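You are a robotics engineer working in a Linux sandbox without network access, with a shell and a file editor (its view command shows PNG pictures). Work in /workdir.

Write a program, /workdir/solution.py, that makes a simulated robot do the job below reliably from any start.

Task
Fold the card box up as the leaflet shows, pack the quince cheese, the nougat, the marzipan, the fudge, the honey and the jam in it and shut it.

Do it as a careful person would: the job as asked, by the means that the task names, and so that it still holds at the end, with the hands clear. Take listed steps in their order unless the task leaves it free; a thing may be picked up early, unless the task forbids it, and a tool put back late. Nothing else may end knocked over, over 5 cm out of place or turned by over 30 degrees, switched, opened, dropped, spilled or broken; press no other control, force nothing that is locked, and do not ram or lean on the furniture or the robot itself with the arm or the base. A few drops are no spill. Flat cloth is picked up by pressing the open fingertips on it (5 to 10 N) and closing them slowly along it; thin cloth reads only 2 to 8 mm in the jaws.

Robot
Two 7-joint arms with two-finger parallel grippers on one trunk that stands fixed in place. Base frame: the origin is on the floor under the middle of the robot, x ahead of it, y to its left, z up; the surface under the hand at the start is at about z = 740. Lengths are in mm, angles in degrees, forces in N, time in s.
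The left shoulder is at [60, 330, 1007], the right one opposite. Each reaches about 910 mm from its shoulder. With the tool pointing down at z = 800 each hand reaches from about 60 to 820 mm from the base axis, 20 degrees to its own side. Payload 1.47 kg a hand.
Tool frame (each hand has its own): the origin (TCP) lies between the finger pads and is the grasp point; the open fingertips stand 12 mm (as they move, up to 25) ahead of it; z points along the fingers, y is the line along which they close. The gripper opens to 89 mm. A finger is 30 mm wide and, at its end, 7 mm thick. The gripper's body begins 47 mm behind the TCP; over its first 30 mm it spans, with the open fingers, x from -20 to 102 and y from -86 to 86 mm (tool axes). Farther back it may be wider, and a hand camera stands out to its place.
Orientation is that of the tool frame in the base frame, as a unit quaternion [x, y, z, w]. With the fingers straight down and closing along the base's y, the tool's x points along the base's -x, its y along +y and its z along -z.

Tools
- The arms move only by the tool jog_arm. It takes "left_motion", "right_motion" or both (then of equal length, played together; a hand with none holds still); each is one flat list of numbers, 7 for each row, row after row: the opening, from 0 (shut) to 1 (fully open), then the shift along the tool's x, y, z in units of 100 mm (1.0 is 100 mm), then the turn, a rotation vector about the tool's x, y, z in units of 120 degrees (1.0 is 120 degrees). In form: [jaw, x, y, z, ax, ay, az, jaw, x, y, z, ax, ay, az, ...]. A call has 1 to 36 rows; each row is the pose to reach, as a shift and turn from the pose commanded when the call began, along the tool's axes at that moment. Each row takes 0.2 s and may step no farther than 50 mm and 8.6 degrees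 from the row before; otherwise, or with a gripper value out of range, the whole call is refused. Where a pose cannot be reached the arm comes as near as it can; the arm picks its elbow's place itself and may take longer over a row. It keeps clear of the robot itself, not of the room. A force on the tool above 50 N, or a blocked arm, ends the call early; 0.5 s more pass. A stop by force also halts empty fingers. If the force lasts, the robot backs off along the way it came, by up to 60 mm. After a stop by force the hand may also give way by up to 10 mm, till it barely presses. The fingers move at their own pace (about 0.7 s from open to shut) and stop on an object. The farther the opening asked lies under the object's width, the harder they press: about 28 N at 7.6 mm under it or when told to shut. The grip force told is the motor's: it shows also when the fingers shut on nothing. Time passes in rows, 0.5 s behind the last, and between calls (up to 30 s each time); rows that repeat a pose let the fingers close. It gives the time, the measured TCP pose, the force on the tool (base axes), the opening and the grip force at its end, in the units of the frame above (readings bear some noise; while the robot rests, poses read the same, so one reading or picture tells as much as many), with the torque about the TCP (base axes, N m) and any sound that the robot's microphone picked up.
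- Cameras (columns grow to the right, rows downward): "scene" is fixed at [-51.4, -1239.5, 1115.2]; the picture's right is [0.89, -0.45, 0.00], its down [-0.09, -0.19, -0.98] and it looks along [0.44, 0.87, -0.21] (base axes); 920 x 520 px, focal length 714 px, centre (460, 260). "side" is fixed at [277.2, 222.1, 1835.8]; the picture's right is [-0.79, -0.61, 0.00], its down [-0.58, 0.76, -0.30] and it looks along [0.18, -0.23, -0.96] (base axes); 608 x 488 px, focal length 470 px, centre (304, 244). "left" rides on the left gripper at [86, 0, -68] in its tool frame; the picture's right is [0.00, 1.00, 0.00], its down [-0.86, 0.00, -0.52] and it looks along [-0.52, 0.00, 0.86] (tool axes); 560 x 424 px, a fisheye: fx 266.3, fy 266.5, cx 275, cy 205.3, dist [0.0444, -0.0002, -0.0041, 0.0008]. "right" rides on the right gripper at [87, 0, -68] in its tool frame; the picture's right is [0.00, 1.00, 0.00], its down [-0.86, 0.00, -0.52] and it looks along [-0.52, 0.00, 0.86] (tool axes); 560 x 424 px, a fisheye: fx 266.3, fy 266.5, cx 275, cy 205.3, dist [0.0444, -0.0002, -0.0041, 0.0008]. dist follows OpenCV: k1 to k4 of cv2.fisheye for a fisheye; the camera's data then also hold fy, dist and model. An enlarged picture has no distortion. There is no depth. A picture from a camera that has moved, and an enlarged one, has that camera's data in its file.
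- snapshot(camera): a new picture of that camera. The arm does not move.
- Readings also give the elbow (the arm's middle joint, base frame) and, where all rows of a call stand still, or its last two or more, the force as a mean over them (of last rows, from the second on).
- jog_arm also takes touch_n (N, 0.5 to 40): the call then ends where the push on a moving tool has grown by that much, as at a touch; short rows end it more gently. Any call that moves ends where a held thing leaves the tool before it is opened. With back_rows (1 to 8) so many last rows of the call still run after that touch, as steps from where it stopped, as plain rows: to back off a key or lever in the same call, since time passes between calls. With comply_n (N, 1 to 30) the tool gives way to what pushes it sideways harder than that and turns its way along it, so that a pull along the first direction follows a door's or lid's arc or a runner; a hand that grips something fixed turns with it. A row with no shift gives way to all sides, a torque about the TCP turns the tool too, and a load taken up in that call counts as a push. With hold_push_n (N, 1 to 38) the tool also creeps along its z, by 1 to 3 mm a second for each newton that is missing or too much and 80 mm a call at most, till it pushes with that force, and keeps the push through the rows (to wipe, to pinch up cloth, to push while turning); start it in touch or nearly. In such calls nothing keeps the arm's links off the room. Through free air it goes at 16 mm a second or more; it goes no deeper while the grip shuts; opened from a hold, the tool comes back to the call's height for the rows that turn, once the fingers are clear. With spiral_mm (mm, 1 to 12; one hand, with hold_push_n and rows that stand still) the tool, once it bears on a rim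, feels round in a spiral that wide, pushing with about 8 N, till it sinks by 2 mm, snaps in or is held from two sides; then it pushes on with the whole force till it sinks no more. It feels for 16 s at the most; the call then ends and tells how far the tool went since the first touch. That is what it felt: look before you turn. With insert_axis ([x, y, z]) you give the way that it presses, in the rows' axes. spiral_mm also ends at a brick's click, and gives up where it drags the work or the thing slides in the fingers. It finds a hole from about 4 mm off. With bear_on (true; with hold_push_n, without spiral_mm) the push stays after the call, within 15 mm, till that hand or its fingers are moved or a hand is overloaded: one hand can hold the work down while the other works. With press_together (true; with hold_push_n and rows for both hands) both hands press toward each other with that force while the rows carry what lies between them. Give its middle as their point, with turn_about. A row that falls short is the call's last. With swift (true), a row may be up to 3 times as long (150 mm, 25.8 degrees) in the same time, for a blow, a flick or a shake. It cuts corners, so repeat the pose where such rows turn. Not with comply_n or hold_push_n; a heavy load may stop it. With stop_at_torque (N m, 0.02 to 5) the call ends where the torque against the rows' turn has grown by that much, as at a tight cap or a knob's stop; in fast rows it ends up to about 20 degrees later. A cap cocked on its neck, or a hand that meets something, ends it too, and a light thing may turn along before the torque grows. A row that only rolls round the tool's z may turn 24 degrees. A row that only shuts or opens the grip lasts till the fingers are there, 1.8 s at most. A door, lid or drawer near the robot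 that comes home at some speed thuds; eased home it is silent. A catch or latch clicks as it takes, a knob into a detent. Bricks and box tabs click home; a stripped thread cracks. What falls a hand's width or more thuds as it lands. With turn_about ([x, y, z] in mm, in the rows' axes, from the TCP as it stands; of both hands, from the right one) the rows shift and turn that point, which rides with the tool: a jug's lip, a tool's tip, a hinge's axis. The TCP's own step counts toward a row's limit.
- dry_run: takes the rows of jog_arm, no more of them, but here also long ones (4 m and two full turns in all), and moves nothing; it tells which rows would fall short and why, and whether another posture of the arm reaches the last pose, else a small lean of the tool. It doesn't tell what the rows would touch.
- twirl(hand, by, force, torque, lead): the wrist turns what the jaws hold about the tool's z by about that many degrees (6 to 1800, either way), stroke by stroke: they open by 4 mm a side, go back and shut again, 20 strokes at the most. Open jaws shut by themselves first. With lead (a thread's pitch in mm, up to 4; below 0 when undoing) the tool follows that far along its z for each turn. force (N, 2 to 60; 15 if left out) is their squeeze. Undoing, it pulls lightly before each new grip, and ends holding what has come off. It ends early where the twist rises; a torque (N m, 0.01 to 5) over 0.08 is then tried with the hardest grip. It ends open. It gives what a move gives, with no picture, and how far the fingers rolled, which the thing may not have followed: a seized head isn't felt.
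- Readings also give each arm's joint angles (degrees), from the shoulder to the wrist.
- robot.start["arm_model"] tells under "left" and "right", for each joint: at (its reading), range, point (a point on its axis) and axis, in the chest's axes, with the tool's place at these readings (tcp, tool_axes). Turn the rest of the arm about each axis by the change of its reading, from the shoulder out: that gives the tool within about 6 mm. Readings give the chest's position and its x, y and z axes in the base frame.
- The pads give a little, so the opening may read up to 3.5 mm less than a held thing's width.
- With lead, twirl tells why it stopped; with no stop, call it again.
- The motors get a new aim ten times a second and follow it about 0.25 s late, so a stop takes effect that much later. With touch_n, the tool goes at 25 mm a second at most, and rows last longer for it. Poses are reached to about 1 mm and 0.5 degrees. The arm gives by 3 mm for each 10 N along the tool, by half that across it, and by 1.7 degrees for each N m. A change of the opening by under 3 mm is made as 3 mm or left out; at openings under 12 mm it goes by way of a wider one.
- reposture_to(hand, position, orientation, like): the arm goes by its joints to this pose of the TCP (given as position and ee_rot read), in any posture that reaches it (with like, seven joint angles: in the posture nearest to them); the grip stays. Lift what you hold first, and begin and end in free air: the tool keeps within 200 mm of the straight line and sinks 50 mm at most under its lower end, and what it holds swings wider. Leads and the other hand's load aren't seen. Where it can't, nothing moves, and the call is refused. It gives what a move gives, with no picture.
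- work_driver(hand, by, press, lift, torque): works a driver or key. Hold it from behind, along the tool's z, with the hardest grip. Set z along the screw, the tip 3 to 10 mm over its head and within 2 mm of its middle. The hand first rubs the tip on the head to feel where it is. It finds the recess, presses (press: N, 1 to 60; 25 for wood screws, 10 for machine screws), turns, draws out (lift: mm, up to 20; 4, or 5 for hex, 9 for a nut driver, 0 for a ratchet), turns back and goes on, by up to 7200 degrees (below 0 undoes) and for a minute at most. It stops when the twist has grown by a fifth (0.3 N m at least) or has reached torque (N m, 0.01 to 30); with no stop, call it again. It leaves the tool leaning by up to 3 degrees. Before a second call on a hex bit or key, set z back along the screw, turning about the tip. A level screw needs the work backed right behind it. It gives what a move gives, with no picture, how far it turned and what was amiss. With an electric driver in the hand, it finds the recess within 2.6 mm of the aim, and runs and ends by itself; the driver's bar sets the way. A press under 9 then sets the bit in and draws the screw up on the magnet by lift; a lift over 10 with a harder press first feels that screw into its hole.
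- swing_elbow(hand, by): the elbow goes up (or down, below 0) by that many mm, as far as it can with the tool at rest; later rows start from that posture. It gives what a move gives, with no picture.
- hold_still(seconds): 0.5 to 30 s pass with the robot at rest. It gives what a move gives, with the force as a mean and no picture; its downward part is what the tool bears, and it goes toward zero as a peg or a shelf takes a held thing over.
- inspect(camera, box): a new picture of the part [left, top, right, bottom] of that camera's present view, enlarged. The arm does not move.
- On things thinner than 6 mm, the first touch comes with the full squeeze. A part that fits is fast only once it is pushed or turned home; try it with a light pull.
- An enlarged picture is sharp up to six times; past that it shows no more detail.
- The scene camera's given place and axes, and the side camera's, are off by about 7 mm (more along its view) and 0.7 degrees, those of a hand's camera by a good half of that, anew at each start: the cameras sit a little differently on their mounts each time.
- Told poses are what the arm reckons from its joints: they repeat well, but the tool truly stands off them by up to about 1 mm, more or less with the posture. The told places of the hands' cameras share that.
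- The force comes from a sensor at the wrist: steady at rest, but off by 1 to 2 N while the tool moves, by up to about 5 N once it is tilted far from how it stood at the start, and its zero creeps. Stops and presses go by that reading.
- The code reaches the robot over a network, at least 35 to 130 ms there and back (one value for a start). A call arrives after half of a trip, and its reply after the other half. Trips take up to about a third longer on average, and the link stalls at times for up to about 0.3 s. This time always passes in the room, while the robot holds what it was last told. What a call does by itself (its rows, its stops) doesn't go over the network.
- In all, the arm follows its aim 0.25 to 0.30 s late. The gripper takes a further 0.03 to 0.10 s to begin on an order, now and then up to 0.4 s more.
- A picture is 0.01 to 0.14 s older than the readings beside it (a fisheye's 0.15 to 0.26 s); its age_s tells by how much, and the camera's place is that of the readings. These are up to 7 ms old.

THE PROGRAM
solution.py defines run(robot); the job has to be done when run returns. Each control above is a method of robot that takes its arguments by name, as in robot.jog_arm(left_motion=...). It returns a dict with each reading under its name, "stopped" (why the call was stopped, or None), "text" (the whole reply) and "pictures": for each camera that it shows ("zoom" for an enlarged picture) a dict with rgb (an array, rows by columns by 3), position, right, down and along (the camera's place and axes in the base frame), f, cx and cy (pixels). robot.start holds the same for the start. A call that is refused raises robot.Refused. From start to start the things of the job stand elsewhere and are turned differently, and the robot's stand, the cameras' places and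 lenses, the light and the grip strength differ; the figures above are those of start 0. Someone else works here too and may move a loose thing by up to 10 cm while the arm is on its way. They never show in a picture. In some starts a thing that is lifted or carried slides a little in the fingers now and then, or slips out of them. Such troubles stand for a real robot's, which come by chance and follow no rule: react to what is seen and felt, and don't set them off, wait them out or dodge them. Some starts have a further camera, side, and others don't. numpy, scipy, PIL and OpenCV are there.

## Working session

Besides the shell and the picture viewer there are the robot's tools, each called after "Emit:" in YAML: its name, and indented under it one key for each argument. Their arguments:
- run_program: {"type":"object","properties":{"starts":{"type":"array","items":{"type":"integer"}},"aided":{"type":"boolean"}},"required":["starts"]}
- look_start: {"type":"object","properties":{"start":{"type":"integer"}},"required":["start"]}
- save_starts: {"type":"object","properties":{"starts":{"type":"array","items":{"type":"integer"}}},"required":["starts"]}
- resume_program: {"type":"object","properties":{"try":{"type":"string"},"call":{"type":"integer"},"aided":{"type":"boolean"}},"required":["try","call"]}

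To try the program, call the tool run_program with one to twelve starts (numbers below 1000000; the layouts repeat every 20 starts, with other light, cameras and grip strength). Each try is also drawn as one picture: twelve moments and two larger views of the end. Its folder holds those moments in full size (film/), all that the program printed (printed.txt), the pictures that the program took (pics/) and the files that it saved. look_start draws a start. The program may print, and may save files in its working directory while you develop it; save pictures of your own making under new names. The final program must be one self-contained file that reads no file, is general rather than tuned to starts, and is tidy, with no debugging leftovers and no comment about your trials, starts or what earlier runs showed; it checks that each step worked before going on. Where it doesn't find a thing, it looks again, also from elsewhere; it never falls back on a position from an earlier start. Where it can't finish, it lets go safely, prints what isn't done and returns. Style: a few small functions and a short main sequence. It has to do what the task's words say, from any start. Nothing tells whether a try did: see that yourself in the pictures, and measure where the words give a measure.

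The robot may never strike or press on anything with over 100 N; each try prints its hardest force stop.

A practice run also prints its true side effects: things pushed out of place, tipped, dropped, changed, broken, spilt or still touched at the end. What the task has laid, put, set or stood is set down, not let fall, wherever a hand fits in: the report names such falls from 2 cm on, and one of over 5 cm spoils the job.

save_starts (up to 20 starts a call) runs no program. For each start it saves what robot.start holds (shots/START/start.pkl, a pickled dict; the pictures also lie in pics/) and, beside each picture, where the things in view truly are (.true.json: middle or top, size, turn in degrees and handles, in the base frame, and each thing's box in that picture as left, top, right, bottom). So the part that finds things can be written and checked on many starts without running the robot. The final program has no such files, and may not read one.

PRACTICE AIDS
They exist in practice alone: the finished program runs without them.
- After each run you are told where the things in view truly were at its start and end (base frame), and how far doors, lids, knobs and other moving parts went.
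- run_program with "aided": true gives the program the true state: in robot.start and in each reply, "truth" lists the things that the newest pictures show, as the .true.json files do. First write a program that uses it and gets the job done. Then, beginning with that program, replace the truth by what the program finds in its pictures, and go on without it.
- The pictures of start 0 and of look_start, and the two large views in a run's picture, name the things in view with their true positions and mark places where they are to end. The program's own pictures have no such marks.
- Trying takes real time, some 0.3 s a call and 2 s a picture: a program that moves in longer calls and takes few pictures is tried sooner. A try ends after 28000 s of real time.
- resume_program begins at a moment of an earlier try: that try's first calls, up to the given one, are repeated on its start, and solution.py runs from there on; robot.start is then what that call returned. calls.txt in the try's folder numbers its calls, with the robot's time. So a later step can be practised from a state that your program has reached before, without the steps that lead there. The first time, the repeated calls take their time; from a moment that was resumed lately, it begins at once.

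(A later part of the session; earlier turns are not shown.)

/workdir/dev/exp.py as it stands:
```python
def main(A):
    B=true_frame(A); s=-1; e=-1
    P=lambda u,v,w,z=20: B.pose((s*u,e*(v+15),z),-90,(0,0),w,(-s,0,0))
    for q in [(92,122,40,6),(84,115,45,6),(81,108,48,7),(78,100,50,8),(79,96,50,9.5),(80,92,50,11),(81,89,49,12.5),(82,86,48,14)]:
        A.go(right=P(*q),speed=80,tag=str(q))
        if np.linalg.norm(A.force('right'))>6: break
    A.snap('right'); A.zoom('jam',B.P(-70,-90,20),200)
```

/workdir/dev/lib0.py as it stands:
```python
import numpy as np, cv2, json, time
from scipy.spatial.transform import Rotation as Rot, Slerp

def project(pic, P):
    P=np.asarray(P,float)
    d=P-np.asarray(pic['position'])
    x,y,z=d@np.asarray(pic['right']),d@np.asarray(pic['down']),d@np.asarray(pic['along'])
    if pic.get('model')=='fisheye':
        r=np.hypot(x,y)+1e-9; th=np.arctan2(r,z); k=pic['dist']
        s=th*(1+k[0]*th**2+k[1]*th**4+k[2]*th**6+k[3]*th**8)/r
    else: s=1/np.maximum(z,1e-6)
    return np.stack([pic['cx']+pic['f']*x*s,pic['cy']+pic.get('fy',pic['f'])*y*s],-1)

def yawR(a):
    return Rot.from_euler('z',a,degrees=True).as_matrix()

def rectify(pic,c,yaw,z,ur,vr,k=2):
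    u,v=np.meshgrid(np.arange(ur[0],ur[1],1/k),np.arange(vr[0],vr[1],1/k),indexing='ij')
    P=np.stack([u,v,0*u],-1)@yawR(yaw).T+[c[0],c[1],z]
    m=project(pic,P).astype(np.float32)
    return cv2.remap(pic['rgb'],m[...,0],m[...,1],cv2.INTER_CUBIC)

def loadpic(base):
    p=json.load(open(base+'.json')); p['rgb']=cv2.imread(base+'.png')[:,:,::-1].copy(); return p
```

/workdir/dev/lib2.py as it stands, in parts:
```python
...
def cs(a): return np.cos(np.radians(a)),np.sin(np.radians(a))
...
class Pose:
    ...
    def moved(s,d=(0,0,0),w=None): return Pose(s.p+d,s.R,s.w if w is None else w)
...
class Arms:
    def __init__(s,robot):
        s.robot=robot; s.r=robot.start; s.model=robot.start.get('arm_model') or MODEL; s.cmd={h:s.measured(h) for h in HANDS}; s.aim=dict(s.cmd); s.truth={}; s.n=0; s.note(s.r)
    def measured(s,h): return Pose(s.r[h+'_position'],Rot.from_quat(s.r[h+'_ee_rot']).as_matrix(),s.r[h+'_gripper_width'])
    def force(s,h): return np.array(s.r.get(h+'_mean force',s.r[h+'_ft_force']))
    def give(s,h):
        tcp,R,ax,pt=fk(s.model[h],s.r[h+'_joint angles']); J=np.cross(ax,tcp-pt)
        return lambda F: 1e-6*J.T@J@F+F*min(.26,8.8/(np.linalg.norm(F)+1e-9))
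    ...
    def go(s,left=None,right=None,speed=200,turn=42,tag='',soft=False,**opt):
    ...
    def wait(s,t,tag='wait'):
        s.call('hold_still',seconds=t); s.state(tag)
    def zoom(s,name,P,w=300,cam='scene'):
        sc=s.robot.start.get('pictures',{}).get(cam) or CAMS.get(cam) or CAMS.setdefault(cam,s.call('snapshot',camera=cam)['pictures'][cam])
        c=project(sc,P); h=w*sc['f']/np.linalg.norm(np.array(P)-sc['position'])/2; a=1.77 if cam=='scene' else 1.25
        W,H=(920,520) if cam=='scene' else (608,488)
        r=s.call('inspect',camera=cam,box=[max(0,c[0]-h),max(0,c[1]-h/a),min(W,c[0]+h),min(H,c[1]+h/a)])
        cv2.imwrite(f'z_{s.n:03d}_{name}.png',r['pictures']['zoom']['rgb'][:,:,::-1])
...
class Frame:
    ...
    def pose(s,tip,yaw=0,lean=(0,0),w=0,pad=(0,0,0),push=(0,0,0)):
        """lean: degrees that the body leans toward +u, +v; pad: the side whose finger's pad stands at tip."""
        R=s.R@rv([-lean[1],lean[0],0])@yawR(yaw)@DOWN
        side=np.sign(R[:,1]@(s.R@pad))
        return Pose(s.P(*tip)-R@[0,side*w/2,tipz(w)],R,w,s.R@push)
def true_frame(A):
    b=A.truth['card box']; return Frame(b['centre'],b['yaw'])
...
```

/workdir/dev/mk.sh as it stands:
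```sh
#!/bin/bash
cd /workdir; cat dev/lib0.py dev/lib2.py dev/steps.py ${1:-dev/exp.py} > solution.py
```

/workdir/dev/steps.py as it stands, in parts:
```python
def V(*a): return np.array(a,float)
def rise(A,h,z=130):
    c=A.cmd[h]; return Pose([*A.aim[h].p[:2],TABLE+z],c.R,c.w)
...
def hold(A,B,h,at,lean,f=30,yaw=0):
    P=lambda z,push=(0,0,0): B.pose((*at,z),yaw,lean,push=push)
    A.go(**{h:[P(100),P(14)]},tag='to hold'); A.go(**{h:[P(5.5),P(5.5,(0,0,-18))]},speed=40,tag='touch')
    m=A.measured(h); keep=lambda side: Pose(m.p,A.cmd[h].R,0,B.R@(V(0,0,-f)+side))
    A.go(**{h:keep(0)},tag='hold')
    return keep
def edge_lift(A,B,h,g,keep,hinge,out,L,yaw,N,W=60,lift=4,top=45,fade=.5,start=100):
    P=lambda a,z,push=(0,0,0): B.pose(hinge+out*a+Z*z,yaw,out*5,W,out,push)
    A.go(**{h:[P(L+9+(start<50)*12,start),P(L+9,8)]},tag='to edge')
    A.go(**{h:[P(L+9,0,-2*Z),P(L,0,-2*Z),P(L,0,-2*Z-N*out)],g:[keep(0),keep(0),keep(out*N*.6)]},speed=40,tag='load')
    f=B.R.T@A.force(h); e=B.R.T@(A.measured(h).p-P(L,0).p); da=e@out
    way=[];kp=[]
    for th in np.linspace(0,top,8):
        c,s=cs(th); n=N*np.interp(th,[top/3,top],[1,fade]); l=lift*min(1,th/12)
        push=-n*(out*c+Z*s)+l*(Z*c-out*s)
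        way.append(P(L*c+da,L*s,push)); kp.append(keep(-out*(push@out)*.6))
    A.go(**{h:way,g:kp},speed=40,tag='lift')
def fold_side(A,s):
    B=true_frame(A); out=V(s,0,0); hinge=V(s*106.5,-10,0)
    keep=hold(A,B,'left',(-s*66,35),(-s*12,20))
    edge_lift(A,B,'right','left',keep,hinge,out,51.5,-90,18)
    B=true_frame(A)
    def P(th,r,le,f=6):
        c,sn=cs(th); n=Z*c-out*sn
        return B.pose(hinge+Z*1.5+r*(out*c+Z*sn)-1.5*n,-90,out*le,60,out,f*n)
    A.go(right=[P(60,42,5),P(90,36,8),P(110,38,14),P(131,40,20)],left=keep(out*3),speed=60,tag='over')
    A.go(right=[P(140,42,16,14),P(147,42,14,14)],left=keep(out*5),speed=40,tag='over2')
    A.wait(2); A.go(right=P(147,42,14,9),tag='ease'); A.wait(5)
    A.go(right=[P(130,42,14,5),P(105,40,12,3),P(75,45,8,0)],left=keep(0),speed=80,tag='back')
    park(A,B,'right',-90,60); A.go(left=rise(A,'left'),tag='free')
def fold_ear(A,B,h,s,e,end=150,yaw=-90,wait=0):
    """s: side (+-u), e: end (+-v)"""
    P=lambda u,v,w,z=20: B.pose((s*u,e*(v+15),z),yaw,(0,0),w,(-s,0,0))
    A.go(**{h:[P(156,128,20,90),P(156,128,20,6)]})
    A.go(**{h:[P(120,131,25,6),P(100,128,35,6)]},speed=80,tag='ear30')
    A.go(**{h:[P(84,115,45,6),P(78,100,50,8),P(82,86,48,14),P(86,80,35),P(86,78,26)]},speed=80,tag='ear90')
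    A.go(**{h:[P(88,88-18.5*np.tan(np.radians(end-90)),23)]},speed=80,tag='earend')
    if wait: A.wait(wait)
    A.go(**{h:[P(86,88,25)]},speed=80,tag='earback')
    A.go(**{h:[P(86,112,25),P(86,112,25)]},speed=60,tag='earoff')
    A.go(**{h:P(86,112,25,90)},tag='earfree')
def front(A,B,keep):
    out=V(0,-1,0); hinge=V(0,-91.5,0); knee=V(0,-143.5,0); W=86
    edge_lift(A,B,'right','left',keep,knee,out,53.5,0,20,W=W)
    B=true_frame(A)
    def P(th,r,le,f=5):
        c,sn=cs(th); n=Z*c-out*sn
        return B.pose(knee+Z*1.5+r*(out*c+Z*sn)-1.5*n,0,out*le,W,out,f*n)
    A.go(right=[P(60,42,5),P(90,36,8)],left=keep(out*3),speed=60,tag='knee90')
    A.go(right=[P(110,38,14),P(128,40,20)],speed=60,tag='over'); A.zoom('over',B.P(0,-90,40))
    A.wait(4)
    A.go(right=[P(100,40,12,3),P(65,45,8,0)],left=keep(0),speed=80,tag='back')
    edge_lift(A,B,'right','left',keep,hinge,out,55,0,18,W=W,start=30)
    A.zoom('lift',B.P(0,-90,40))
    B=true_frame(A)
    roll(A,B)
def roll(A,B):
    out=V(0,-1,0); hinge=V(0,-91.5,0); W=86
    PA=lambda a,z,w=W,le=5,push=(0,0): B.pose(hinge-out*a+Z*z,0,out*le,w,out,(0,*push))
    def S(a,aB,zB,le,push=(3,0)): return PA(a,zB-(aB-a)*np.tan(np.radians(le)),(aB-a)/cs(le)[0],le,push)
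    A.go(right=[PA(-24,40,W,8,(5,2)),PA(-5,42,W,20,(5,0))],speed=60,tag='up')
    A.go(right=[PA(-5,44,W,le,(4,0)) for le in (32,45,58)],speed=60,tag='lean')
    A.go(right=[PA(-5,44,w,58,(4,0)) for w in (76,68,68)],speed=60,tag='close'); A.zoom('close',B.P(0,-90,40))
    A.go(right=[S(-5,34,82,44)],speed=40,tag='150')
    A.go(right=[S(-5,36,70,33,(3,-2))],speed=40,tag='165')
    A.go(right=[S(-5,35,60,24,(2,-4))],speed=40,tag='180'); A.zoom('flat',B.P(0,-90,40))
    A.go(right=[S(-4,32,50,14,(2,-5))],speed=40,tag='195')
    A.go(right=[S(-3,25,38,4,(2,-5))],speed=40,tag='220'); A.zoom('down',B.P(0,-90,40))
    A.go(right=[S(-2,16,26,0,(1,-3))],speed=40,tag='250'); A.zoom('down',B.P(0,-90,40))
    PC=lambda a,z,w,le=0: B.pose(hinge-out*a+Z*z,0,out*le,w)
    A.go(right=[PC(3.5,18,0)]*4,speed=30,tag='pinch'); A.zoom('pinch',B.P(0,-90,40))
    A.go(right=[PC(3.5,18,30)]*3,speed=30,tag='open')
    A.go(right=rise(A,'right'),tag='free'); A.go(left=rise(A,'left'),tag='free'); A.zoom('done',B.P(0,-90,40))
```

Emit:
resume_program:
  try: "034_start11"
  call: 42
  aided: true

```text
start 11: the program ran to its end; ended at 83 s after 4 calls; force stops 0; side effects: sweets box is still touched; sweets box left front ear is still touched; picture: runs/035_start11/film.png
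truly, at the start (base frame, mm): card box middle [422.0, 18.0, 741.0], turned -1.0 degrees; quince cheese middle [314.0, 449.0, 750.0], turned 50.0 degrees; card box inside top [422.0, 19.0, 743.0], turned -1.0 degrees; nougat middle [455.0, 439.0, 749.0], turned 58.0 degrees; marzipan middle [617.0, 451.0, 749.0], turned -80.0 degrees; fudge middle [296.0, -303.0, 750.0], turned 82.0 degrees; honey middle [452.0, -295.0, 751.0], turned 9.0 degrees; jam middle [675.0, -236.0, 751.0], turned -145.0 degrees; card box inner wall middle [419.0, -157.0, 741.0], turned to -0.0 degrees (shut 90.0, open 0.0); card box wall top middle [420.0, -129.0, 741.0], turned to -0.0 degrees (shut 90.0, open 0.0); card box front wall middle [420.0, -100.0, 741.0], turned to -0.0 degrees (shut 90.0, open 0.0); card box lid middle [426.0, 247.0, 741.0], turned to 0.0 degrees (shut 90.0, open 0.0); card box back wall middle [424.0, 135.0, 741.0], turned to -0.0 degrees (shut 90.0, open 0.0); card box right front ear middle [552.0, -102.0, 741.0], turned to -0.0 degrees (shut 90.0, open 0.0); card box left lid wing middle [304.0, 252.0, 741.0], turned to 0.0 degrees (shut 90.0, open 0.0); card box right lid wing middle [548.0, 248.0, 741.0], turned to 0.0 degrees (shut 90.0, open 0.0)
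truly, at the end (base frame, mm): card box middle [420.0, 18.0, 742.0], turned 0.0 degrees; quince cheese middle [314.0, 449.0, 750.0], turned 50.0 degrees; card box inside top [420.0, 20.0, 743.0], turned 0.0 degrees; nougat middle [455.0, 439.0, 749.0], turned 58.0 degrees; marzipan middle [617.0, 451.0, 749.0], turned -80.0 degrees; fudge middle [296.0, -303.0, 750.0], turned 82.0 degrees; honey middle [452.0, -295.0, 751.0], turned 9.0 degrees; jam middle [675.0, -236.0, 751.0], turned -145.0 degrees; card box left front ear middle [330.0, -95.0, 766.0], turned to 31.1 degrees (shut 90.0, open 0.0); card box back wall middle [421.0, 135.0, 741.0], turned to 0.0 degrees (shut 90.0, open 0.0); card box wall top middle [419.0, -128.0, 741.0], turned to 0.5 degrees (shut 90.0, open 0.0); card box left back ear middle [310.0, 135.0, 767.0], turned to -12.7 degrees (shut 90.0, open 0.0); card box front wall middle [420.0, -99.0, 742.0], turned to -0.2 degrees (shut 90.0, open 0.0); card box inner wall middle [419.0, -156.0, 742.0], turned to -0.0 degrees (shut 90.0, open 0.0); card box right back ear middle [536.0, 133.0, 766.0], turned to -12.8 degrees (shut 90.0, open 0.0); card box left side middle [316.0, 19.0, 767.0], turned to 94.0 degrees (shut 90.0, open 0.0)
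truly, parts that move: card box inner wall turns from 90 (shut) to 0 (open) degrees: -0 at the start, -0 to -0 on the way, -0 at the end; card box wall top turns from 90 (shut) to 0 (open) degrees: -0 at the start, -0 to 0.5 on the way, 0.5 at the end; card box front wall turns from 90 (shut) to 0 (open) degrees: -0 at the start, -0.2 to -0 on the way, -0.2 at the end; card box lid turns from 90 (shut) to 0 (open) degrees: 0 at the start, 0 to 0 on the way, -0 at the end; card box back wall turns from 90 (shut) to 0 (open) degrees: -0 at the start, -0 to -0 on the way, 0 at the end; card box right front ear turns from 90 (shut) to 0 (open) degrees: -0 at the start, -27.9 to 149.7 on the way, 78.5 at the end; card box left lid wing turns from 90 (shut) to 0 (open) degrees: 0 at the start, 0 to 0 on the way, 0 at the end; card box right lid wing turns from 90 (shut) to 0 (open) degrees: 0 at the start, 0 to 0 on the way, 0 at the end
```

```bash
cd /workdir; dev/rep
```

```text
#1 t83 (92, 122, 40, 6) | (420,18)y0 Lbe=-13 Lfe=31 Ls=94 Rbe=-13 | L:F(-2,1,30)w0 R:e(-2,-2,1)F(-5,-5,6)w39 
/workdir/runs/035_start11 2
```

View /workdir/tmp/m.png

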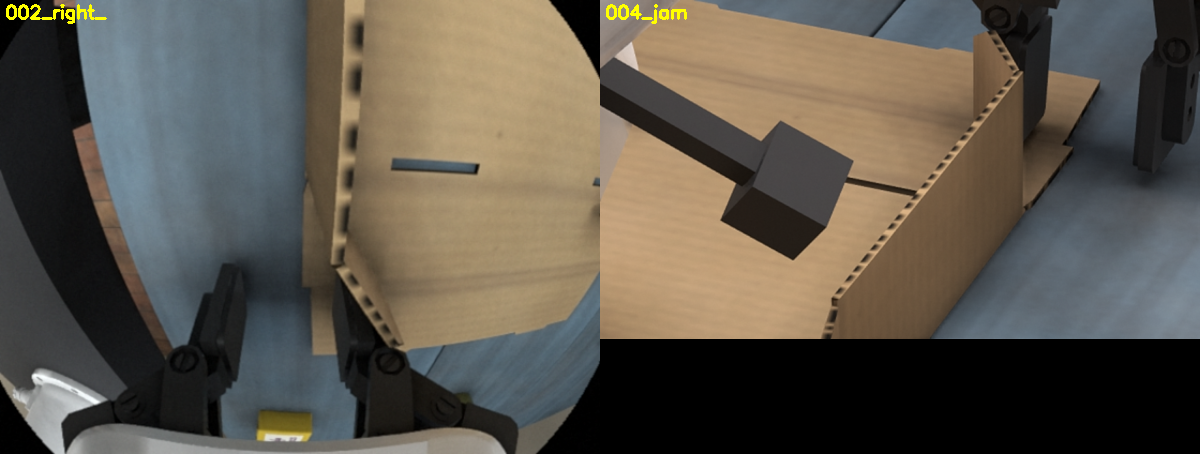

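```bash
cd /workdir; python3 - <<'E'
s=open('dev/steps.py').read()
i=s.index("def fold_ear"); j=s.index("def front")
s=s[:i]+'''def fold_ear(A,B,h,s,e,end=148):
    """s: side (+-u), e: end (+-v)"""
    def Q(th,r,z=7):
        c,sn=cs(th); d=V(-s*sn,e*c,0); n=V(-s*c,-e*sn,0); k=max(th,0)
        return B.pose(V(s*106.5,e*88,z)+r*d-16.5*n,e*(90-s*(90-k)),-8*n,0)
    P=lambda u,v,w,z=20: B.pose((s*u,e*(v+15),z),e*90,(0,0),w,(-s,0,0))
    A.go(**{h:[Q(-35,46,90),Q(-35,46)]})
    A.go(**{h:[Q(-10,46),Q(15,46),Q(35,44)]},speed=80,tag='ear30')
    A.go(**{h:[Q(60,36),Q(80,28,9),P(82,90,10,14),P(84,90,25,18),P(84,90,38),P(86,80,38),P(86,78,26)]},speed=80,tag='ear90')
    A.go(**{h:[P(88,88-18.5*np.tan(np.radians(end-90)),23)]},speed=80,tag='earend')
    A.go(**{h:[P(86,88,25)]},speed=80,tag='earback')
    A.go(**{h:[P(86,112,25),P(86,112,25)]},speed=60,tag='earoff')
    A.go(**{h:P(86,112,25,90)},tag='earfree')
'''+s[j:]
open('dev/steps.py','w').write(s)
open('dev/exp.py','w').write('''def main(A):
    B=true_frame(A)
    keep=hold(A,B,'left',(0,60),(0,28),32)
    B=true_frame(A)
    for s in (1,-1): fold_ear(A,B,'right',s,-1,148)
    front(A,true_frame(A),keep)
''')
E
dev/mk.sh; python3 dev/fake.py 11
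```

```text
time 63.600000000000016
```

Emit:
resume_program:
  try: "034_start11"
  call: 30
  aided: true

```text
start 11: the program ran to its end; ended at 103 s after 23 calls; force stops 1, the hardest at 50 N; side effects: sweets box is still touched; sweets box inner is still touched; picture: runs/036_start11/film.png
truly, at the start (base frame, mm): card box middle [422.0, 18.0, 741.0], turned -1.0 degrees; quince cheese middle [314.0, 449.0, 750.0], turned 50.0 degrees; card box inside top [422.0, 19.0, 743.0], turned -1.0 degrees; nougat middle [455.0, 439.0, 749.0], turned 58.0 degrees; marzipan middle [617.0, 451.0, 749.0], turned -80.0 degrees; fudge middle [296.0, -303.0, 750.0], turned 82.0 degrees; honey middle [452.0, -295.0, 751.0], turned 9.0 degrees; jam middle [675.0, -236.0, 751.0], turned -145.0 degrees; card box inner wall middle [419.0, -157.0, 741.0], turned to -0.0 degrees (shut 90.0, open 0.0); card box wall top middle [420.0, -129.0, 741.0], turned to -0.0 degrees (shut 90.0, open 0.0); card box front wall middle [420.0, -100.0, 741.0], turned to -0.0 degrees (shut 90.0, open 0.0); card box lid middle [426.0, 247.0, 741.0], turned to 0.0 degrees (shut 90.0, open 0.0); card box back wall middle [424.0, 135.0, 741.0], turned to -0.0 degrees (shut 90.0, open 0.0); card box right front ear middle [552.0, -102.0, 741.0], turned to -0.0 degrees (shut 90.0, open 0.0); card box left lid wing middle [304.0, 252.0, 741.0], turned to 0.0 degrees (shut 90.0, open 0.0); card box right lid wing middle [548.0, 248.0, 741.0], turned to 0.0 degrees (shut 90.0, open 0.0)
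truly, at the end (base frame, mm): card box middle [421.0, 24.0, 741.0], turned 0.0 degrees; quince cheese middle [314.0, 449.0, 750.0], turned 50.0 degrees; card box inside top [421.0, 26.0, 743.0], turned 0.0 degrees; nougat middle [455.0, 439.0, 749.0], turned 58.0 degrees; marzipan middle [617.0, 451.0, 749.0], turned -80.0 degrees; fudge middle [296.0, -303.0, 750.0], turned 82.0 degrees; honey middle [452.0, -295.0, 751.0], turned 9.0 degrees; jam middle [675.0, -236.0, 751.0], turned -145.0 degrees; card box inner wall middle [421.0, -130.0, 772.0], turned to 55.7 degrees (shut 90.0, open 0.0); card box back wall middle [421.0, 141.0, 742.0], turned to 0.1 degrees (shut 90.0, open 0.0); card box front wall middle [421.0, -93.0, 743.0], turned to 4.0 degrees (shut 90.0, open 0.0); card box wall top middle [421.0, -122.0, 746.0], turned to 18.4 degrees (shut 90.0, open 0.0); card box right front ear middle [501.0, -71.0, 770.0], turned to 78.1 degrees (shut 90.0, open 0.0); card box left front ear middle [341.0, -72.0, 769.0], turned to 73.7 degrees (shut 90.0, open 0.0); card box left back ear middle [307.0, 140.0, 767.0], turned to -12.7 degrees (shut 90.0, open 0.0); card box left side middle [313.0, 24.0, 767.0], turned to 86.2 degrees (shut 90.0, open 0.0)
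truly, parts that move: card box inner wall turns from 90 (shut) to 0 (open) degrees: -0 at the start, -0 to 56.1 on the way, 55.7 at the end; card box wall top turns from 90 (shut) to 0 (open) degrees: -0 at the start, -0 to 28.9 on the way, 18.4 at the end; card box front wall turns from 90 (shut) to 0 (open) degrees: -0 at the start, -0 to 4 on the way, 4 at the end; card box lid turns from 90 (shut) to 0 (open) degrees: 0 at the start, 0 to 0 on the way, -0 at the end; card box back wall turns from 90 (shut) to 0 (open) degrees: -0 at the start, -0 to 0.1 on the way, 0.1 at the end; card box right front ear turns from 90 (shut) to 0 (open) degrees: -0 at the start, -27.9 to 149 on the way, 78.1 at the end; card box left lid wing turns from 90 (shut) to 0 (open) degrees: 0 at the start, 0 to 0 on the way, 0 at the end; card box right lid wing turns from 90 (shut) to 0 (open) degrees: 0 at the start, 0 to 0 on the way, 0 at the end
```

```bash
cd /workdir; dev/rep
```

```text
#2 t65 touch | (420,18)y0 Lbe=-13 Ls=86 Rbe=-13 Rs=86 | L:e(-1,-1,-1)F(-2,-0,13)w0 R:w60 
#3 t66 hold | (420,18)y0 Lbe=-13 Ls=86 Rbe=-13 Rs=86 | L:F(-1,1,27)w0 R:w60 
#4 t69  | (420,18)y0 Lbe=-13 Ls=86 Rbe=-13 Rfe=-13 Rs=86 | L:F(-1,1,27)w0 R:w0 
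#5 t71 ear30 | (420,18)y0 Lbe=-13 Ls=86 Rbe=-13 Rfe=34 | L:F(-0,1,26)w0 R:w0 
#6 t75 ear90 | (420,18)y0 Lbe=-13 Ls=86 Rbe=-13 Rfe=117 Rs=84 | L:F(-0,1,27)w0 R:e(1,-1,0)F(0,-1,0)w26 
#7 t76 earend | (420,18)y0 Lbe=-13 Ls=86 Rbe=-13 Rfe=149 Rs=86 | L:F(-0,1,27)w0 R:w22 
#8 t78 earback | (420,18)y0 Lbe=-13 Ls=86 Rbe=-13 Rfe=90 Rs=84 | L:F(-1,1,27)w0 R:e(1,-2,0)w25 
#9 t79 earoff | (420,18)y0 Lbe=-13 Ls=86 Rbe=-13 Rfe=78 | L:F(-1,1,27)w0 R:e(0,-2,-0)w25 
#10 t80 earfree | (420,18)y0 Lbe=-13 Ls=86 Rbe=-13 Rfe=78 Rs=84 | L:F(-0,1,27)w0 R:e(-0,-2,1)w25 
#11 t83  | (420,18)y0 Lbe=-13 Lfe=-13 Ls=86 Rbe=-13 Rs=84 | L:F(-1,1,28)w0 R:w0 
#12 t85 ear30 | (420,18)y0 Lbe=-13 Lfe=34 Ls=86 Rbe=-13 | L:F(-1,1,27)w0 R:e(0,-2,-0)w0 
#13 t89 ear90 | (420,18)y0 Lbe=-13 Lfe=112 Ls=86 Rbe=-13 Rs=84 | L:F(-0,1,27)w0 R:e(0,-1,-1)F(-1,-1,-1)w26 
#14 t90 earend | (420,18)y0 Lbe=-13 Lfe=147 Ls=87 Rbe=-13 Rs=84 | L:F(-0,1,27)w0 R:w22 
#15 t92 earback | (420,18)y0 Lbe=-13 Lfe=91 Ls=86 Rbe=-13 | L:F(-0,1,27)w0 R:w26 
#16 t93 earoff | (420,18)y0 Lbe=-13 Lfe=74 Ls=86 Rbe=-13 | L:F(-1,1,27)w0 R:w26 
#17 t94 earfree | (420,18)y0 Lbe=-13 Lfe=74 Ls=86 Rbe=-13 Rs=84 | L:F(0,1,27)w0 R:w26 
#18 t97 to edge | (420,18)y0 Lbe=-13 Lfe=74 Rbe=-13 Rfe=78 | L:F(-0,1,27)w0 R:w86 
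#19 t99 load | (420,18)y0 Lbe=-13 Lfe=74 Rbe=-13 Rfe=78 | L:F(1,13,27)w0 R:e(0,2,-1)F(0,-17,1)w89 
#20 t101 lift | (420,18)y0 iw=16 Lbe=-13 Lfe=74 Rbe=-13 Rfe=78 wt=29 | L:F(-0,6,28)w0 R:F(0,-10,4)w89 
#21 t103 knee90 | (421,24)y0 fw=3 iw=56 Lbe=-13 Lfe=74 Ls=86 Rfe=78 wt=18 | L:F(-1,2,4)w0 R:e(2,-7,8)F(1,-1,-0)w87 stopped in row 3 (right hand): the force on the tool passed 
ABORT knee90
/workdir/runs/036_start11 1
```

View /workdir/tmp/m.png

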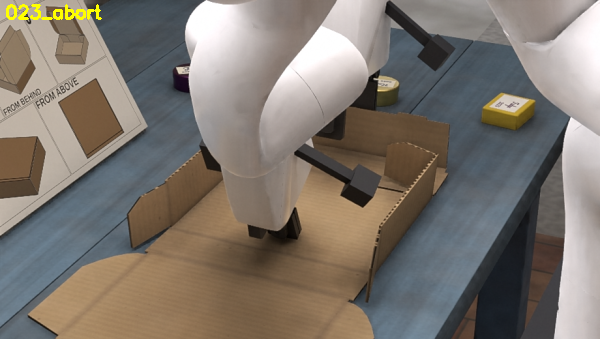

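```bash
cd /workdir; python3 - <<'E'
s=open('dev/steps.py').read()
i=s.index("    for th in np.linspace(0,top,8)"); j=s.index("def fold_side")
s=s[:i]+'''    for th in (0,6,12,19,26,33,40,47,54,62,75):
        if th>top: break
        c,s=cs(th); n=N*np.interp(th,[15,45,75],[1,.5,.25]); l=lift*min(1,th/12)
        push=-n*(out*c+Z*s)+l*(Z*c-out*s)
        way.append(P(L*c+da,L*s-np.interp(th,[45,62,75],[0,2,6]),push)); kp.append(keep(-out*(push@out)*.6))
    A.go(**{h:way,g:kp},speed=60,tag='lift')
'''+s[j:]
s=s.replace("top=45,fade=.5,start=100","top=75,start=100").replace("[P(60,42,5),P(90,36,8)","[P(90,38,8)").replace("18,W=W,start=30)","18,W=W,start=30,top=62)").replace("[PA(-24,40,W,8,(5,2)),PA(-5,42,W,20,(5,0))]","[PA(-15,46,W,12,(5,1)),PA(-5,44,W,20,(5,0))]")
open('dev/steps.py','w').write(s)
open('dev/exp.py','w').write('''def main(A):
    B=true_frame(A)
    A.go(left=rise(A,'left',60))
    keep=hold(A,B,'left',(0,60),(0,28),32)
    front(A,true_frame(A),keep)
''')
E
dev/mk.sh; python3 dev/fake.py 11
```

```text
time 39.800000000000004
```

Emit:
resume_program:
  try: "036_start11"
  call: 47
  aided: true

```text
start 11: the program ran to its end; ended at 99 s after 6 calls; force stops 1, the hardest at 57 N; side effects: sweets box is still touched; picture: runs/037_start11/film.png
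truly, at the start (base frame, mm): card box middle [422.0, 18.0, 741.0], turned -1.0 degrees; quince cheese middle [314.0, 449.0, 750.0], turned 50.0 degrees; card box inside top [422.0, 19.0, 743.0], turned -1.0 degrees; nougat middle [455.0, 439.0, 749.0], turned 58.0 degrees; marzipan middle [617.0, 451.0, 749.0], turned -80.0 degrees; fudge middle [296.0, -303.0, 750.0], turned 82.0 degrees; honey middle [452.0, -295.0, 751.0], turned 9.0 degrees; jam middle [675.0, -236.0, 751.0], turned -145.0 degrees; card box inner wall middle [419.0, -157.0, 741.0], turned to -0.0 degrees (shut 90.0, open 0.0); card box wall top middle [420.0, -129.0, 741.0], turned to -0.0 degrees (shut 90.0, open 0.0); card box front wall middle [420.0, -100.0, 741.0], turned to -0.0 degrees (shut 90.0, open 0.0); card box lid middle [426.0, 247.0, 741.0], turned to 0.0 degrees (shut 90.0, open 0.0); card box back wall middle [424.0, 135.0, 741.0], turned to -0.0 degrees (shut 90.0, open 0.0); card box right front ear middle [552.0, -102.0, 741.0], turned to -0.0 degrees (shut 90.0, open 0.0); card box left lid wing middle [304.0, 252.0, 741.0], turned to 0.0 degrees (shut 90.0, open 0.0); card box right lid wing middle [548.0, 248.0, 741.0], turned to 0.0 degrees (shut 90.0, open 0.0)
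truly, at the end (base frame, mm): card box middle [418.0, 19.0, 741.0], turned 0.0 degrees; quince cheese middle [314.0, 449.0, 750.0], turned 50.0 degrees; card box inside top [418.0, 21.0, 743.0], turned 0.0 degrees; nougat middle [455.0, 439.0, 749.0], turned 58.0 degrees; marzipan middle [617.0, 451.0, 749.0], turned -80.0 degrees; fudge middle [296.0, -303.0, 750.0], turned 82.0 degrees; honey middle [452.0, -295.0, 751.0], turned 9.0 degrees; jam middle [675.0, -236.0, 751.0], turned -145.0 degrees; card box back wall middle [419.0, 137.0, 741.0], turned to 0.0 degrees (shut 90.0, open 0.0); card box left front ear middle [338.0, -77.0, 769.0], turned to 73.8 degrees (shut 90.0, open 0.0); card box left back ear middle [305.0, 136.0, 767.0], turned to -12.7 degrees (shut 90.0, open 0.0); card box right back ear middle [534.0, 135.0, 766.0], turned to -12.8 degrees (shut 90.0, open 0.0); card box left side middle [310.0, 20.0, 767.0], turned to 86.2 degrees (shut 90.0, open 0.0); card box right side middle [527.0, 19.0, 767.0], turned to 84.1 degrees (shut 90.0, open 0.0); card box front wall middle [418.0, -98.0, 742.0], turned to 0.0 degrees (shut 90.0, open 0.0); card box wall top middle [418.0, -127.0, 742.0], turned to -0.0 degrees (shut 90.0, open 0.0)
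truly, parts that move: card box inner wall turns from 90 (shut) to 0 (open) degrees: -0 at the start, -0 to -0 on the way, -0 at the end; card box wall top turns from 90 (shut) to 0 (open) degrees: -0 at the start, -0 to -0 on the way, -0 at the end; card box front wall turns from 90 (shut) to 0 (open) degrees: -0 at the start, -0 to -0 on the way, 0 at the end; card box lid turns from 90 (shut) to 0 (open) degrees: 0 at the start, 0 to 0 on the way, -0 at the end; card box back wall turns from 90 (shut) to 0 (open) degrees: -0 at the start, -0 to -0 on the way, 0 at the end; card box right front ear turns from 90 (shut) to 0 (open) degrees: -0 at the start, -12.8 to 149 on the way, 78.3 at the end; card box left lid wing turns from 90 (shut) to 0 (open) degrees: 0 at the start, 0 to 0 on the way, 0 at the end; card box right lid wing turns from 90 (shut) to 0 (open) degrees: 0 at the start, 0 to 0 on the way, 0 at the end
```

```bash
cd /workdir; dev/rep
```

```text
#2 t96 to hold | (418,19)y0 Lbe=-13 Lfe=74 Ls=86 Rbe=-13 Rs=84 | L:e(-6,1,-9)F(-1,-0,5)w0 R:w26 
#3 t98 touch | (418,19)y0 Lbe=-13 Lfe=74 Ls=86 Rbe=-13 Rs=84 | L:e(-6,1,-2)F(-8,6,44)w0 R:w26 
#4 t99 hold | (418,19)y0 Lbe=-13 Lfe=74 Ls=86 Rbe=-13 Rs=84 | L:e(2,0,1)F(-1,1,5)w0 R:w26 stopped in row 1 (left hand): the force on the tool passed i
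ABORT hold
/workdir/runs/037_start11 1
```

View /workdir/tmp/m.png

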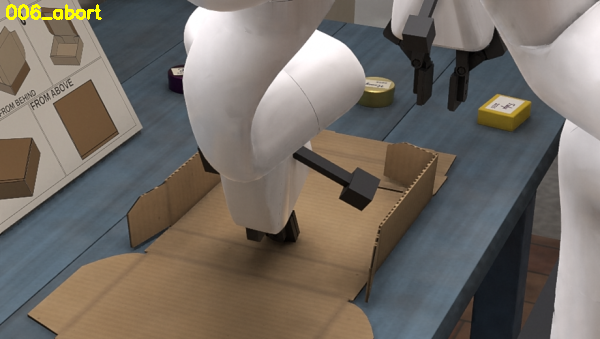

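```bash
cd /workdir; python3 - <<'E'
s=open('dev/lib2.py').read()
s=s.replace("s.cmd={h:s.measured(h) for h in HANDS}; s.aim=dict(s.cmd)","s.aim={h:s.measured(h) for h in HANDS}; s.cmd={h:s.aim[h].moved(s.give(h)(-s.force(h)*(np.linalg.norm(s.force(h))>3))) for h in HANDS}")
open('dev/lib2.py','w').write(s)
E
dev/mk.sh
```

```text
(no output)
```

Emit:
resume_program:
  try: "036_start11"
  call: 47
  aided: true

```text
start 11: the program ran to its end; ended at 138 s after 36 calls; force stops 0; side effects: none; picture: runs/038_start11/film.png
truly, at the start (base frame, mm): card box middle [422.0, 18.0, 741.0], turned -1.0 degrees; quince cheese middle [314.0, 449.0, 750.0], turned 50.0 degrees; card box inside top [422.0, 19.0, 743.0], turned -1.0 degrees; nougat middle [455.0, 439.0, 749.0], turned 58.0 degrees; marzipan middle [617.0, 451.0, 749.0], turned -80.0 degrees; fudge middle [296.0, -303.0, 750.0], turned 82.0 degrees; honey middle [452.0, -295.0, 751.0], turned 9.0 degrees; jam middle [675.0, -236.0, 751.0], turned -145.0 degrees; card box inner wall middle [419.0, -157.0, 741.0], turned to -0.0 degrees (shut 90.0, open 0.0); card box wall top middle [420.0, -129.0, 741.0], turned to -0.0 degrees (shut 90.0, open 0.0); card box front wall middle [420.0, -100.0, 741.0], turned to -0.0 degrees (shut 90.0, open 0.0); card box lid middle [426.0, 247.0, 741.0], turned to 0.0 degrees (shut 90.0, open 0.0); card box back wall middle [424.0, 135.0, 741.0], turned to -0.0 degrees (shut 90.0, open 0.0); card box right front ear middle [552.0, -102.0, 741.0], turned to -0.0 degrees (shut 90.0, open 0.0); card box left lid wing middle [304.0, 252.0, 741.0], turned to 0.0 degrees (shut 90.0, open 0.0); card box right lid wing middle [548.0, 248.0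, 741.0], turned to 0.0 degrees (shut 90.0, open 0.0)
truly, at the end (base frame, mm): card box middle [415.0, 20.0, 742.0], turned 0.0 degrees; quince cheese middle [314.0, 449.0, 750.0], turned 50.0 degrees; card box inside top [415.0, 21.0, 743.0], turned 0.0 degrees; nougat middle [455.0, 439.0, 749.0], turned 58.0 degrees; marzipan middle [617.0, 451.0, 749.0], turned -80.0 degrees; fudge middle [296.0, -303.0, 750.0], turned 82.0 degrees; honey middle [452.0, -295.0, 751.0], turned 9.0 degrees; jam middle [675.0, -236.0, 751.0], turned -145.0 degrees; card box inner wall middle [414.0, -90.0, 805.0], turned to 70.6 degrees (shut 90.0, open 0.0); card box wall top middle [414.0, -106.0, 784.0], turned to 13.0 degrees (shut 90.0, open 0.0); card box front wall middle [414.0, -88.0, 761.0], turned to 50.2 degrees (shut 90.0, open 0.0); card box right front ear middle [493.0, -72.0, 769.0], turned to 84.1 degrees (shut 90.0, open 0.0); card box left front ear middle [335.0, -71.0, 769.0], turned to 84.1 degrees (shut 90.0, open 0.0); card box back wall middle [416.0, 137.0, 742.0], turned to 0.0 degrees (shut 90.0, open 0.0); card box right back ear middle [530.0, 135.0, 767.0], turned to -12.7 degrees (shut 90.0, open 0.0); card box right side middle [523.0, 19.0, 767.0], turned to 86.2 degrees (shut 90.0, open 0.0)
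truly, parts that move: card box inner wall turns from 90 (shut) to 0 (open) degrees: -0 at the start, -0 to 122.1 on the way, 70.6 at the end; card box wall top turns from 90 (shut) to 0 (open) degrees: -0 at the start, -0 to 30.8 on the way, 13 at the end; card box front wall turns from 90 (shut) to 0 (open) degrees: -0 at the start, -0 to 90.5 on the way, 50.2 at the end; card box lid turns from 90 (shut) to 0 (open) degrees: 0 at the start, 0 to 0 on the way, 0 at the end; card box back wall turns from 90 (shut) to 0 (open) degrees: -0 at the start, -0 to 0.1 on the way, 0 at the end; card box right front ear turns from 90 (shut) to 0 (open) degrees: -0 at the start, -0 to 90.7 on the way, 84.1 at the end; card box left lid wing turns from 90 (shut) to 0 (open) degrees: 0 at the start, 0 to 0 on the way, 0 at the end; card box right lid wing turns from 90 (shut) to 0 (open) degrees: 0 at the start, 0 to 0 on the way, 0 at the end
```

```bash
cd /workdir; dev/rep
```

```text
#3 t98 touch | (418,19)y0 Lbe=-13 Lfe=74 Ls=86 Rbe=-13 Rs=84 | L:e(-1,0,-1)F(0,-1,15)w0 R:w26 
#4 t99 hold | (418,19)y0 Lbe=-13 Lfe=74 Ls=86 Rbe=-13 Rs=84 | L:F(-1,0,31)w0 R:w26 
#5 t102 to edge | (418,19)y0 Lbe=-13 Lfe=74 Rbe=-13 Rfe=78 | L:F(-2,0,32)w0 R:w86 
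#6 t104 load | (418,19)y0 Lbe=-13 Lfe=74 Rbe=-13 Rfe=78 | L:F(1,12,29)w0 R:e(0,2,-1)F(2,-19,2)w89 
#7 t107 lift | (418,19)y0 iw=71 Lbe=-13 Lfe=74 Rbe=-13 Rfe=78 wt=12 | L:F(1,2,29)w0 R:e(-0,2,1)F(-3,-5,10)w89 
#8 t108 knee90 | (418,19)y0 iw=86 Lbe=-13 Lfe=74 Rbe=-13 Rfe=78 wt=13 | L:F(1,2,29)w0 R:e(0,2,1)F(-0,-3,3)w88 
#9 t109 over | (418,19)y0 fw=4 iw=121 Lbe=-13 Lfe=74 Rbe=-13 Rfe=78 wt=13 | L:F(0,3,30)w0 R:e(-1,1,-2)F(1,-3,2)w87 
#12 t114 wait | (418,19)y0 fw=4 iw=122 Lbe=-13 Lfe=74 Rbe=-13 Rfe=78 wt=13 | L:F(0,2,29)w0 R:e(-1,1,-2)F(1,-3,1)w87 
#13 t115 back | (418,19)y0 iw=70 Lbe=-13 Lfe=74 Rbe=-13 Rfe=78 wt=4 | L:F(1,-0,28)w0 R:w86 
#14 t116 to edge | (418,19)y0 iw=74 Lbe=-13 Lfe=74 Rbe=-13 Rfe=78 wt=5 | L:F(1,-0,28)w0 R:w86 
#15 t118 load | (418,19)y0 iw=83 Lbe=-13 Lfe=74 Rbe=-13 Rfe=78 wt=5 | L:F(-1,12,32)w0 R:e(0,-1,-1)F(2,-22,3)w89 
#16 t120 lift | (418,20)y0 fw=60 iw=70 Lbe=-13 Lfe=82 Rbe=-13 Rfe=83 wt=6 | L:F(-0,5,30)w0 R:F(-0,-8,8)w89 
#18 t121 up | (418,20)y0 fw=87 iw=70 Lbe=-13 Lfe=89 Rbe=-13 Rfe=89 wt=4 | L:F(-0,4,30)w0 R:e(-0,2,1)F(0,-3,2)w87 
#19 t123 lean | (418,20)y0 fw=86 iw=70 Lbe=-13 Lfe=89 Rbe=-13 Rfe=89 wt=4 | L:F(-1,5,30)w0 R:e(0,2,0)F(1,-2,-1)w87 
#20 t124 close | (418,20)y0 fw=88 iw=70 Lbe=-13 Lfe=89 Rbe=-13 Rfe=89 wt=4 | L:F(-0,4,30)w0 R:e(-0,2,1)F(1,-2,2)w68 
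#22 t126 150 | (418,20)y0 fw=86 iw=70 Lbe=-13 Lfe=89 Rbe=-13 Rfe=89 wt=4 | L:F(-0,4,30)w0 R:F(0,-2,0)w54 
#23 t127 165 | (418,20)y0 fw=88 iw=76 Lbe=-13 Lfe=89 Rbe=-13 Rfe=89 wt=5 | L:F(-0,4,31)w0 R:e(-1,2,-1)F(0,-1,1)w49 
#24 t128 180 | (418,20)y0 fw=87 iw=90 Lbe=-13 Lfe=89 Rbe=-13 Rfe=89 wt=7 | L:F(-0,4,30)w0 R:e(-2,2,-2)F(0,-1,1)w43 
#26 t129 195 | (418,20)y0 fw=90 iw=98 Lbe=-13 Lfe=92 Rbe=-13 Rfe=90 wt=4 | L:F(0,4,29)w0 R:e(-2,4,1)F(-2,2,12)w40 
#27 t130 220 | (418,20)y0 fw=90 iw=108 Lbe=-13 Lfe=91 Rbe=-13 Rfe=91 wt=10 | L:F(0,3,30)w0 R:e(-1,4,5)F(-5,-3,19)w33 
#29 t131 250 | (418,20)y0 fw=90 iw=111 Lbe=-13 Lfe=91 Rbe=-13 Rfe=91 wt=13 | L:F(1,4,29)w0 R:e(-1,7,14)F(-13,-2,37)w31 
#31 t133 pinch | (418,20)y0 fw=89 iw=114 Lbe=-13 Lfe=90 Rbe=-13 Rfe=90 wt=29 | L:F(1,4,28)w0 R:e(-1,7,15)F(-13,-2,42)w26 
#33 t135 open | (418,20)y0 fw=90 iw=120 Lbe=-13 Lfe=90 Rbe=-13 Rfe=90 wt=31 | L:F(0,4,30)w0 R:e(1,5,4)F(-1,4,9)w30 
#34 t136 free | (418,19)y0 fw=50 iw=71 Lbe=-13 Lfe=84 Rbe=-13 Rfe=84 wt=13 | L:F(-0,4,30)w0 R:w30 
#35 t138 free | (415,20)y0 fw=50 iw=71 Lfe=84 Rbe=-13 Rfe=84 Rs=86 wt=13 | L:w0 R:w30 
/workdir/runs/038_start11 8
```

View /workdir/tmp/m.png

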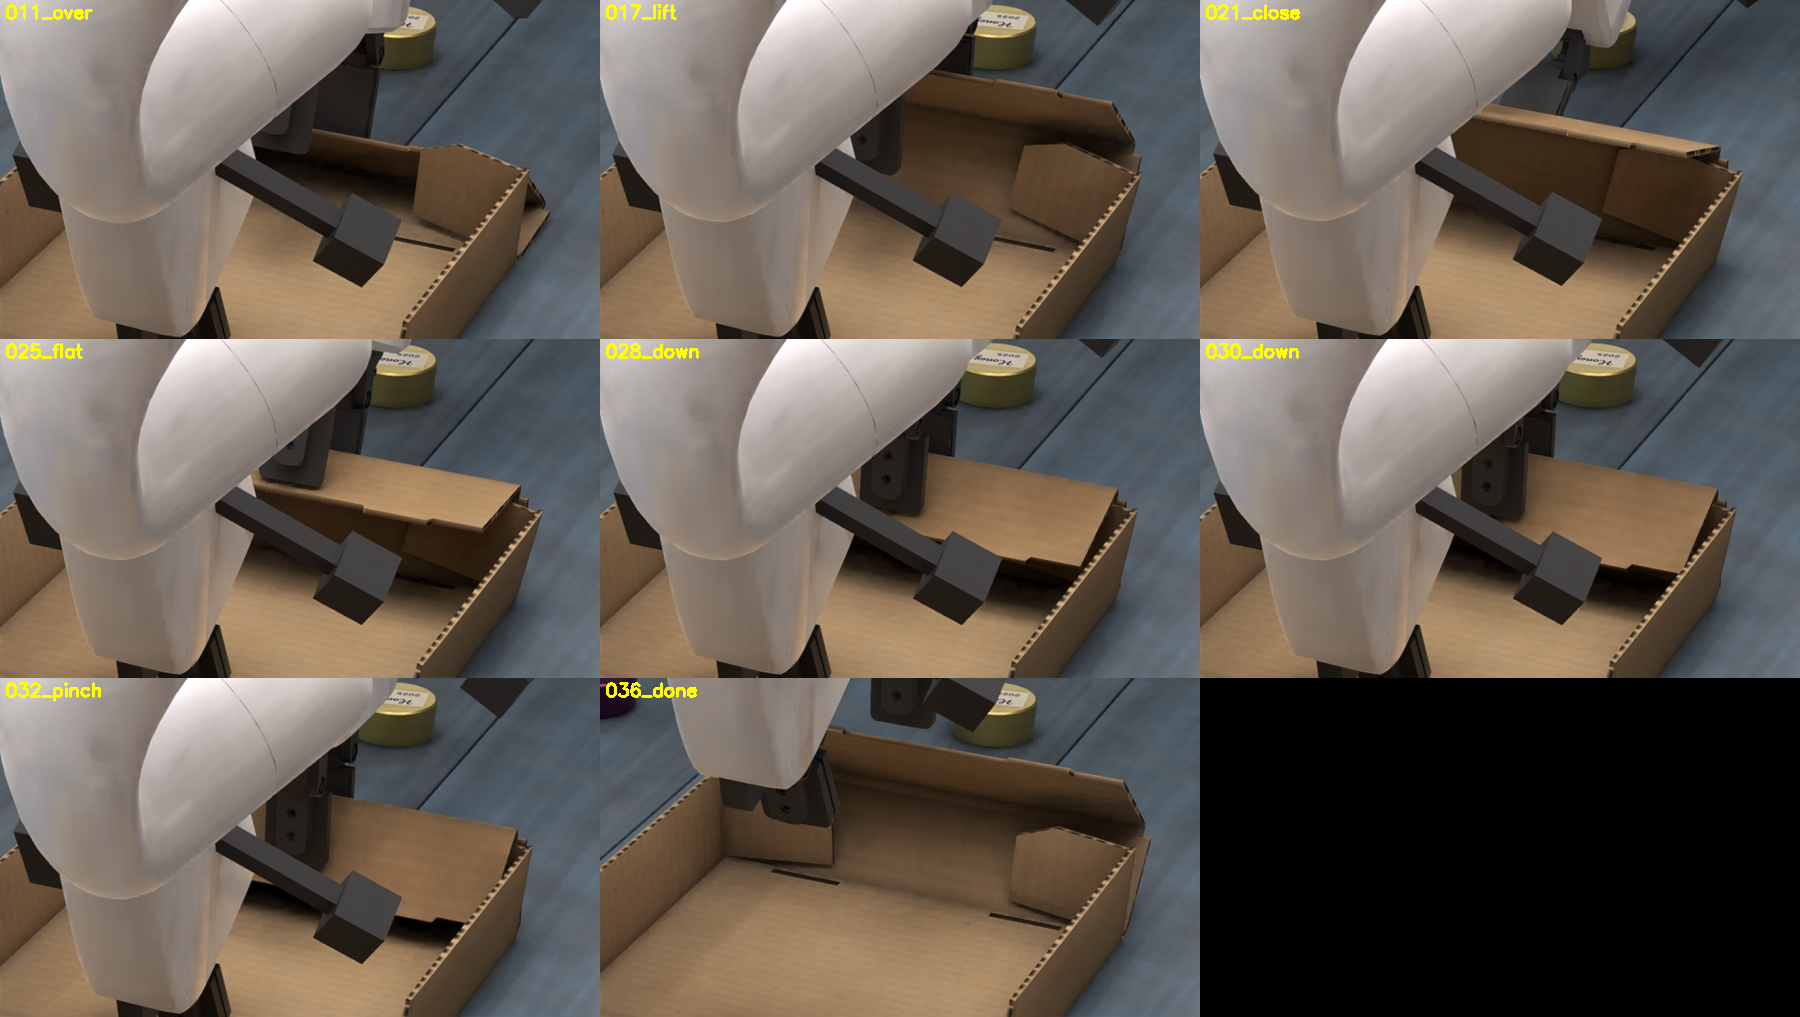

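```bash
cd /workdir; python3 - <<'E'
s=open('dev/steps.py').read()
s=s.replace("top=75,start=100","top=75,start=100,fade=(1,.75,.5,.25),lag=(0,2,6)")
s=s.replace("n=N*np.interp(th,[15,45,75],[1,.5,.25])","n=N*np.interp(th,[12,28,45,75],fade)").replace("np.interp(th,[45,62,75],[0,2,6])","np.interp(th,[45,62,75],lag)")
s=s.replace("knee,out,53.5,0,20,W=W)","knee,out,53.5,0,20,W=W,fade=(1,.45,.2,0),lag=(0,1,4))")
s=s.replace("A.go(right=[P(110,38,14),P(128,40,20)],speed=60,tag='over'); A.zoom('over',B.P(0,-90,40))\n    A.wait(4)","A.go(right=[P(110,38,14),P(128,40,20)],speed=60,tag='over')\n    A.wait(4)")
s=s.replace("    A.zoom('lift',B.P(0,-90,40))\n","")
open('dev/steps.py','w').write(s)
E
dev/mk.sh
```

```text
(no output)
```

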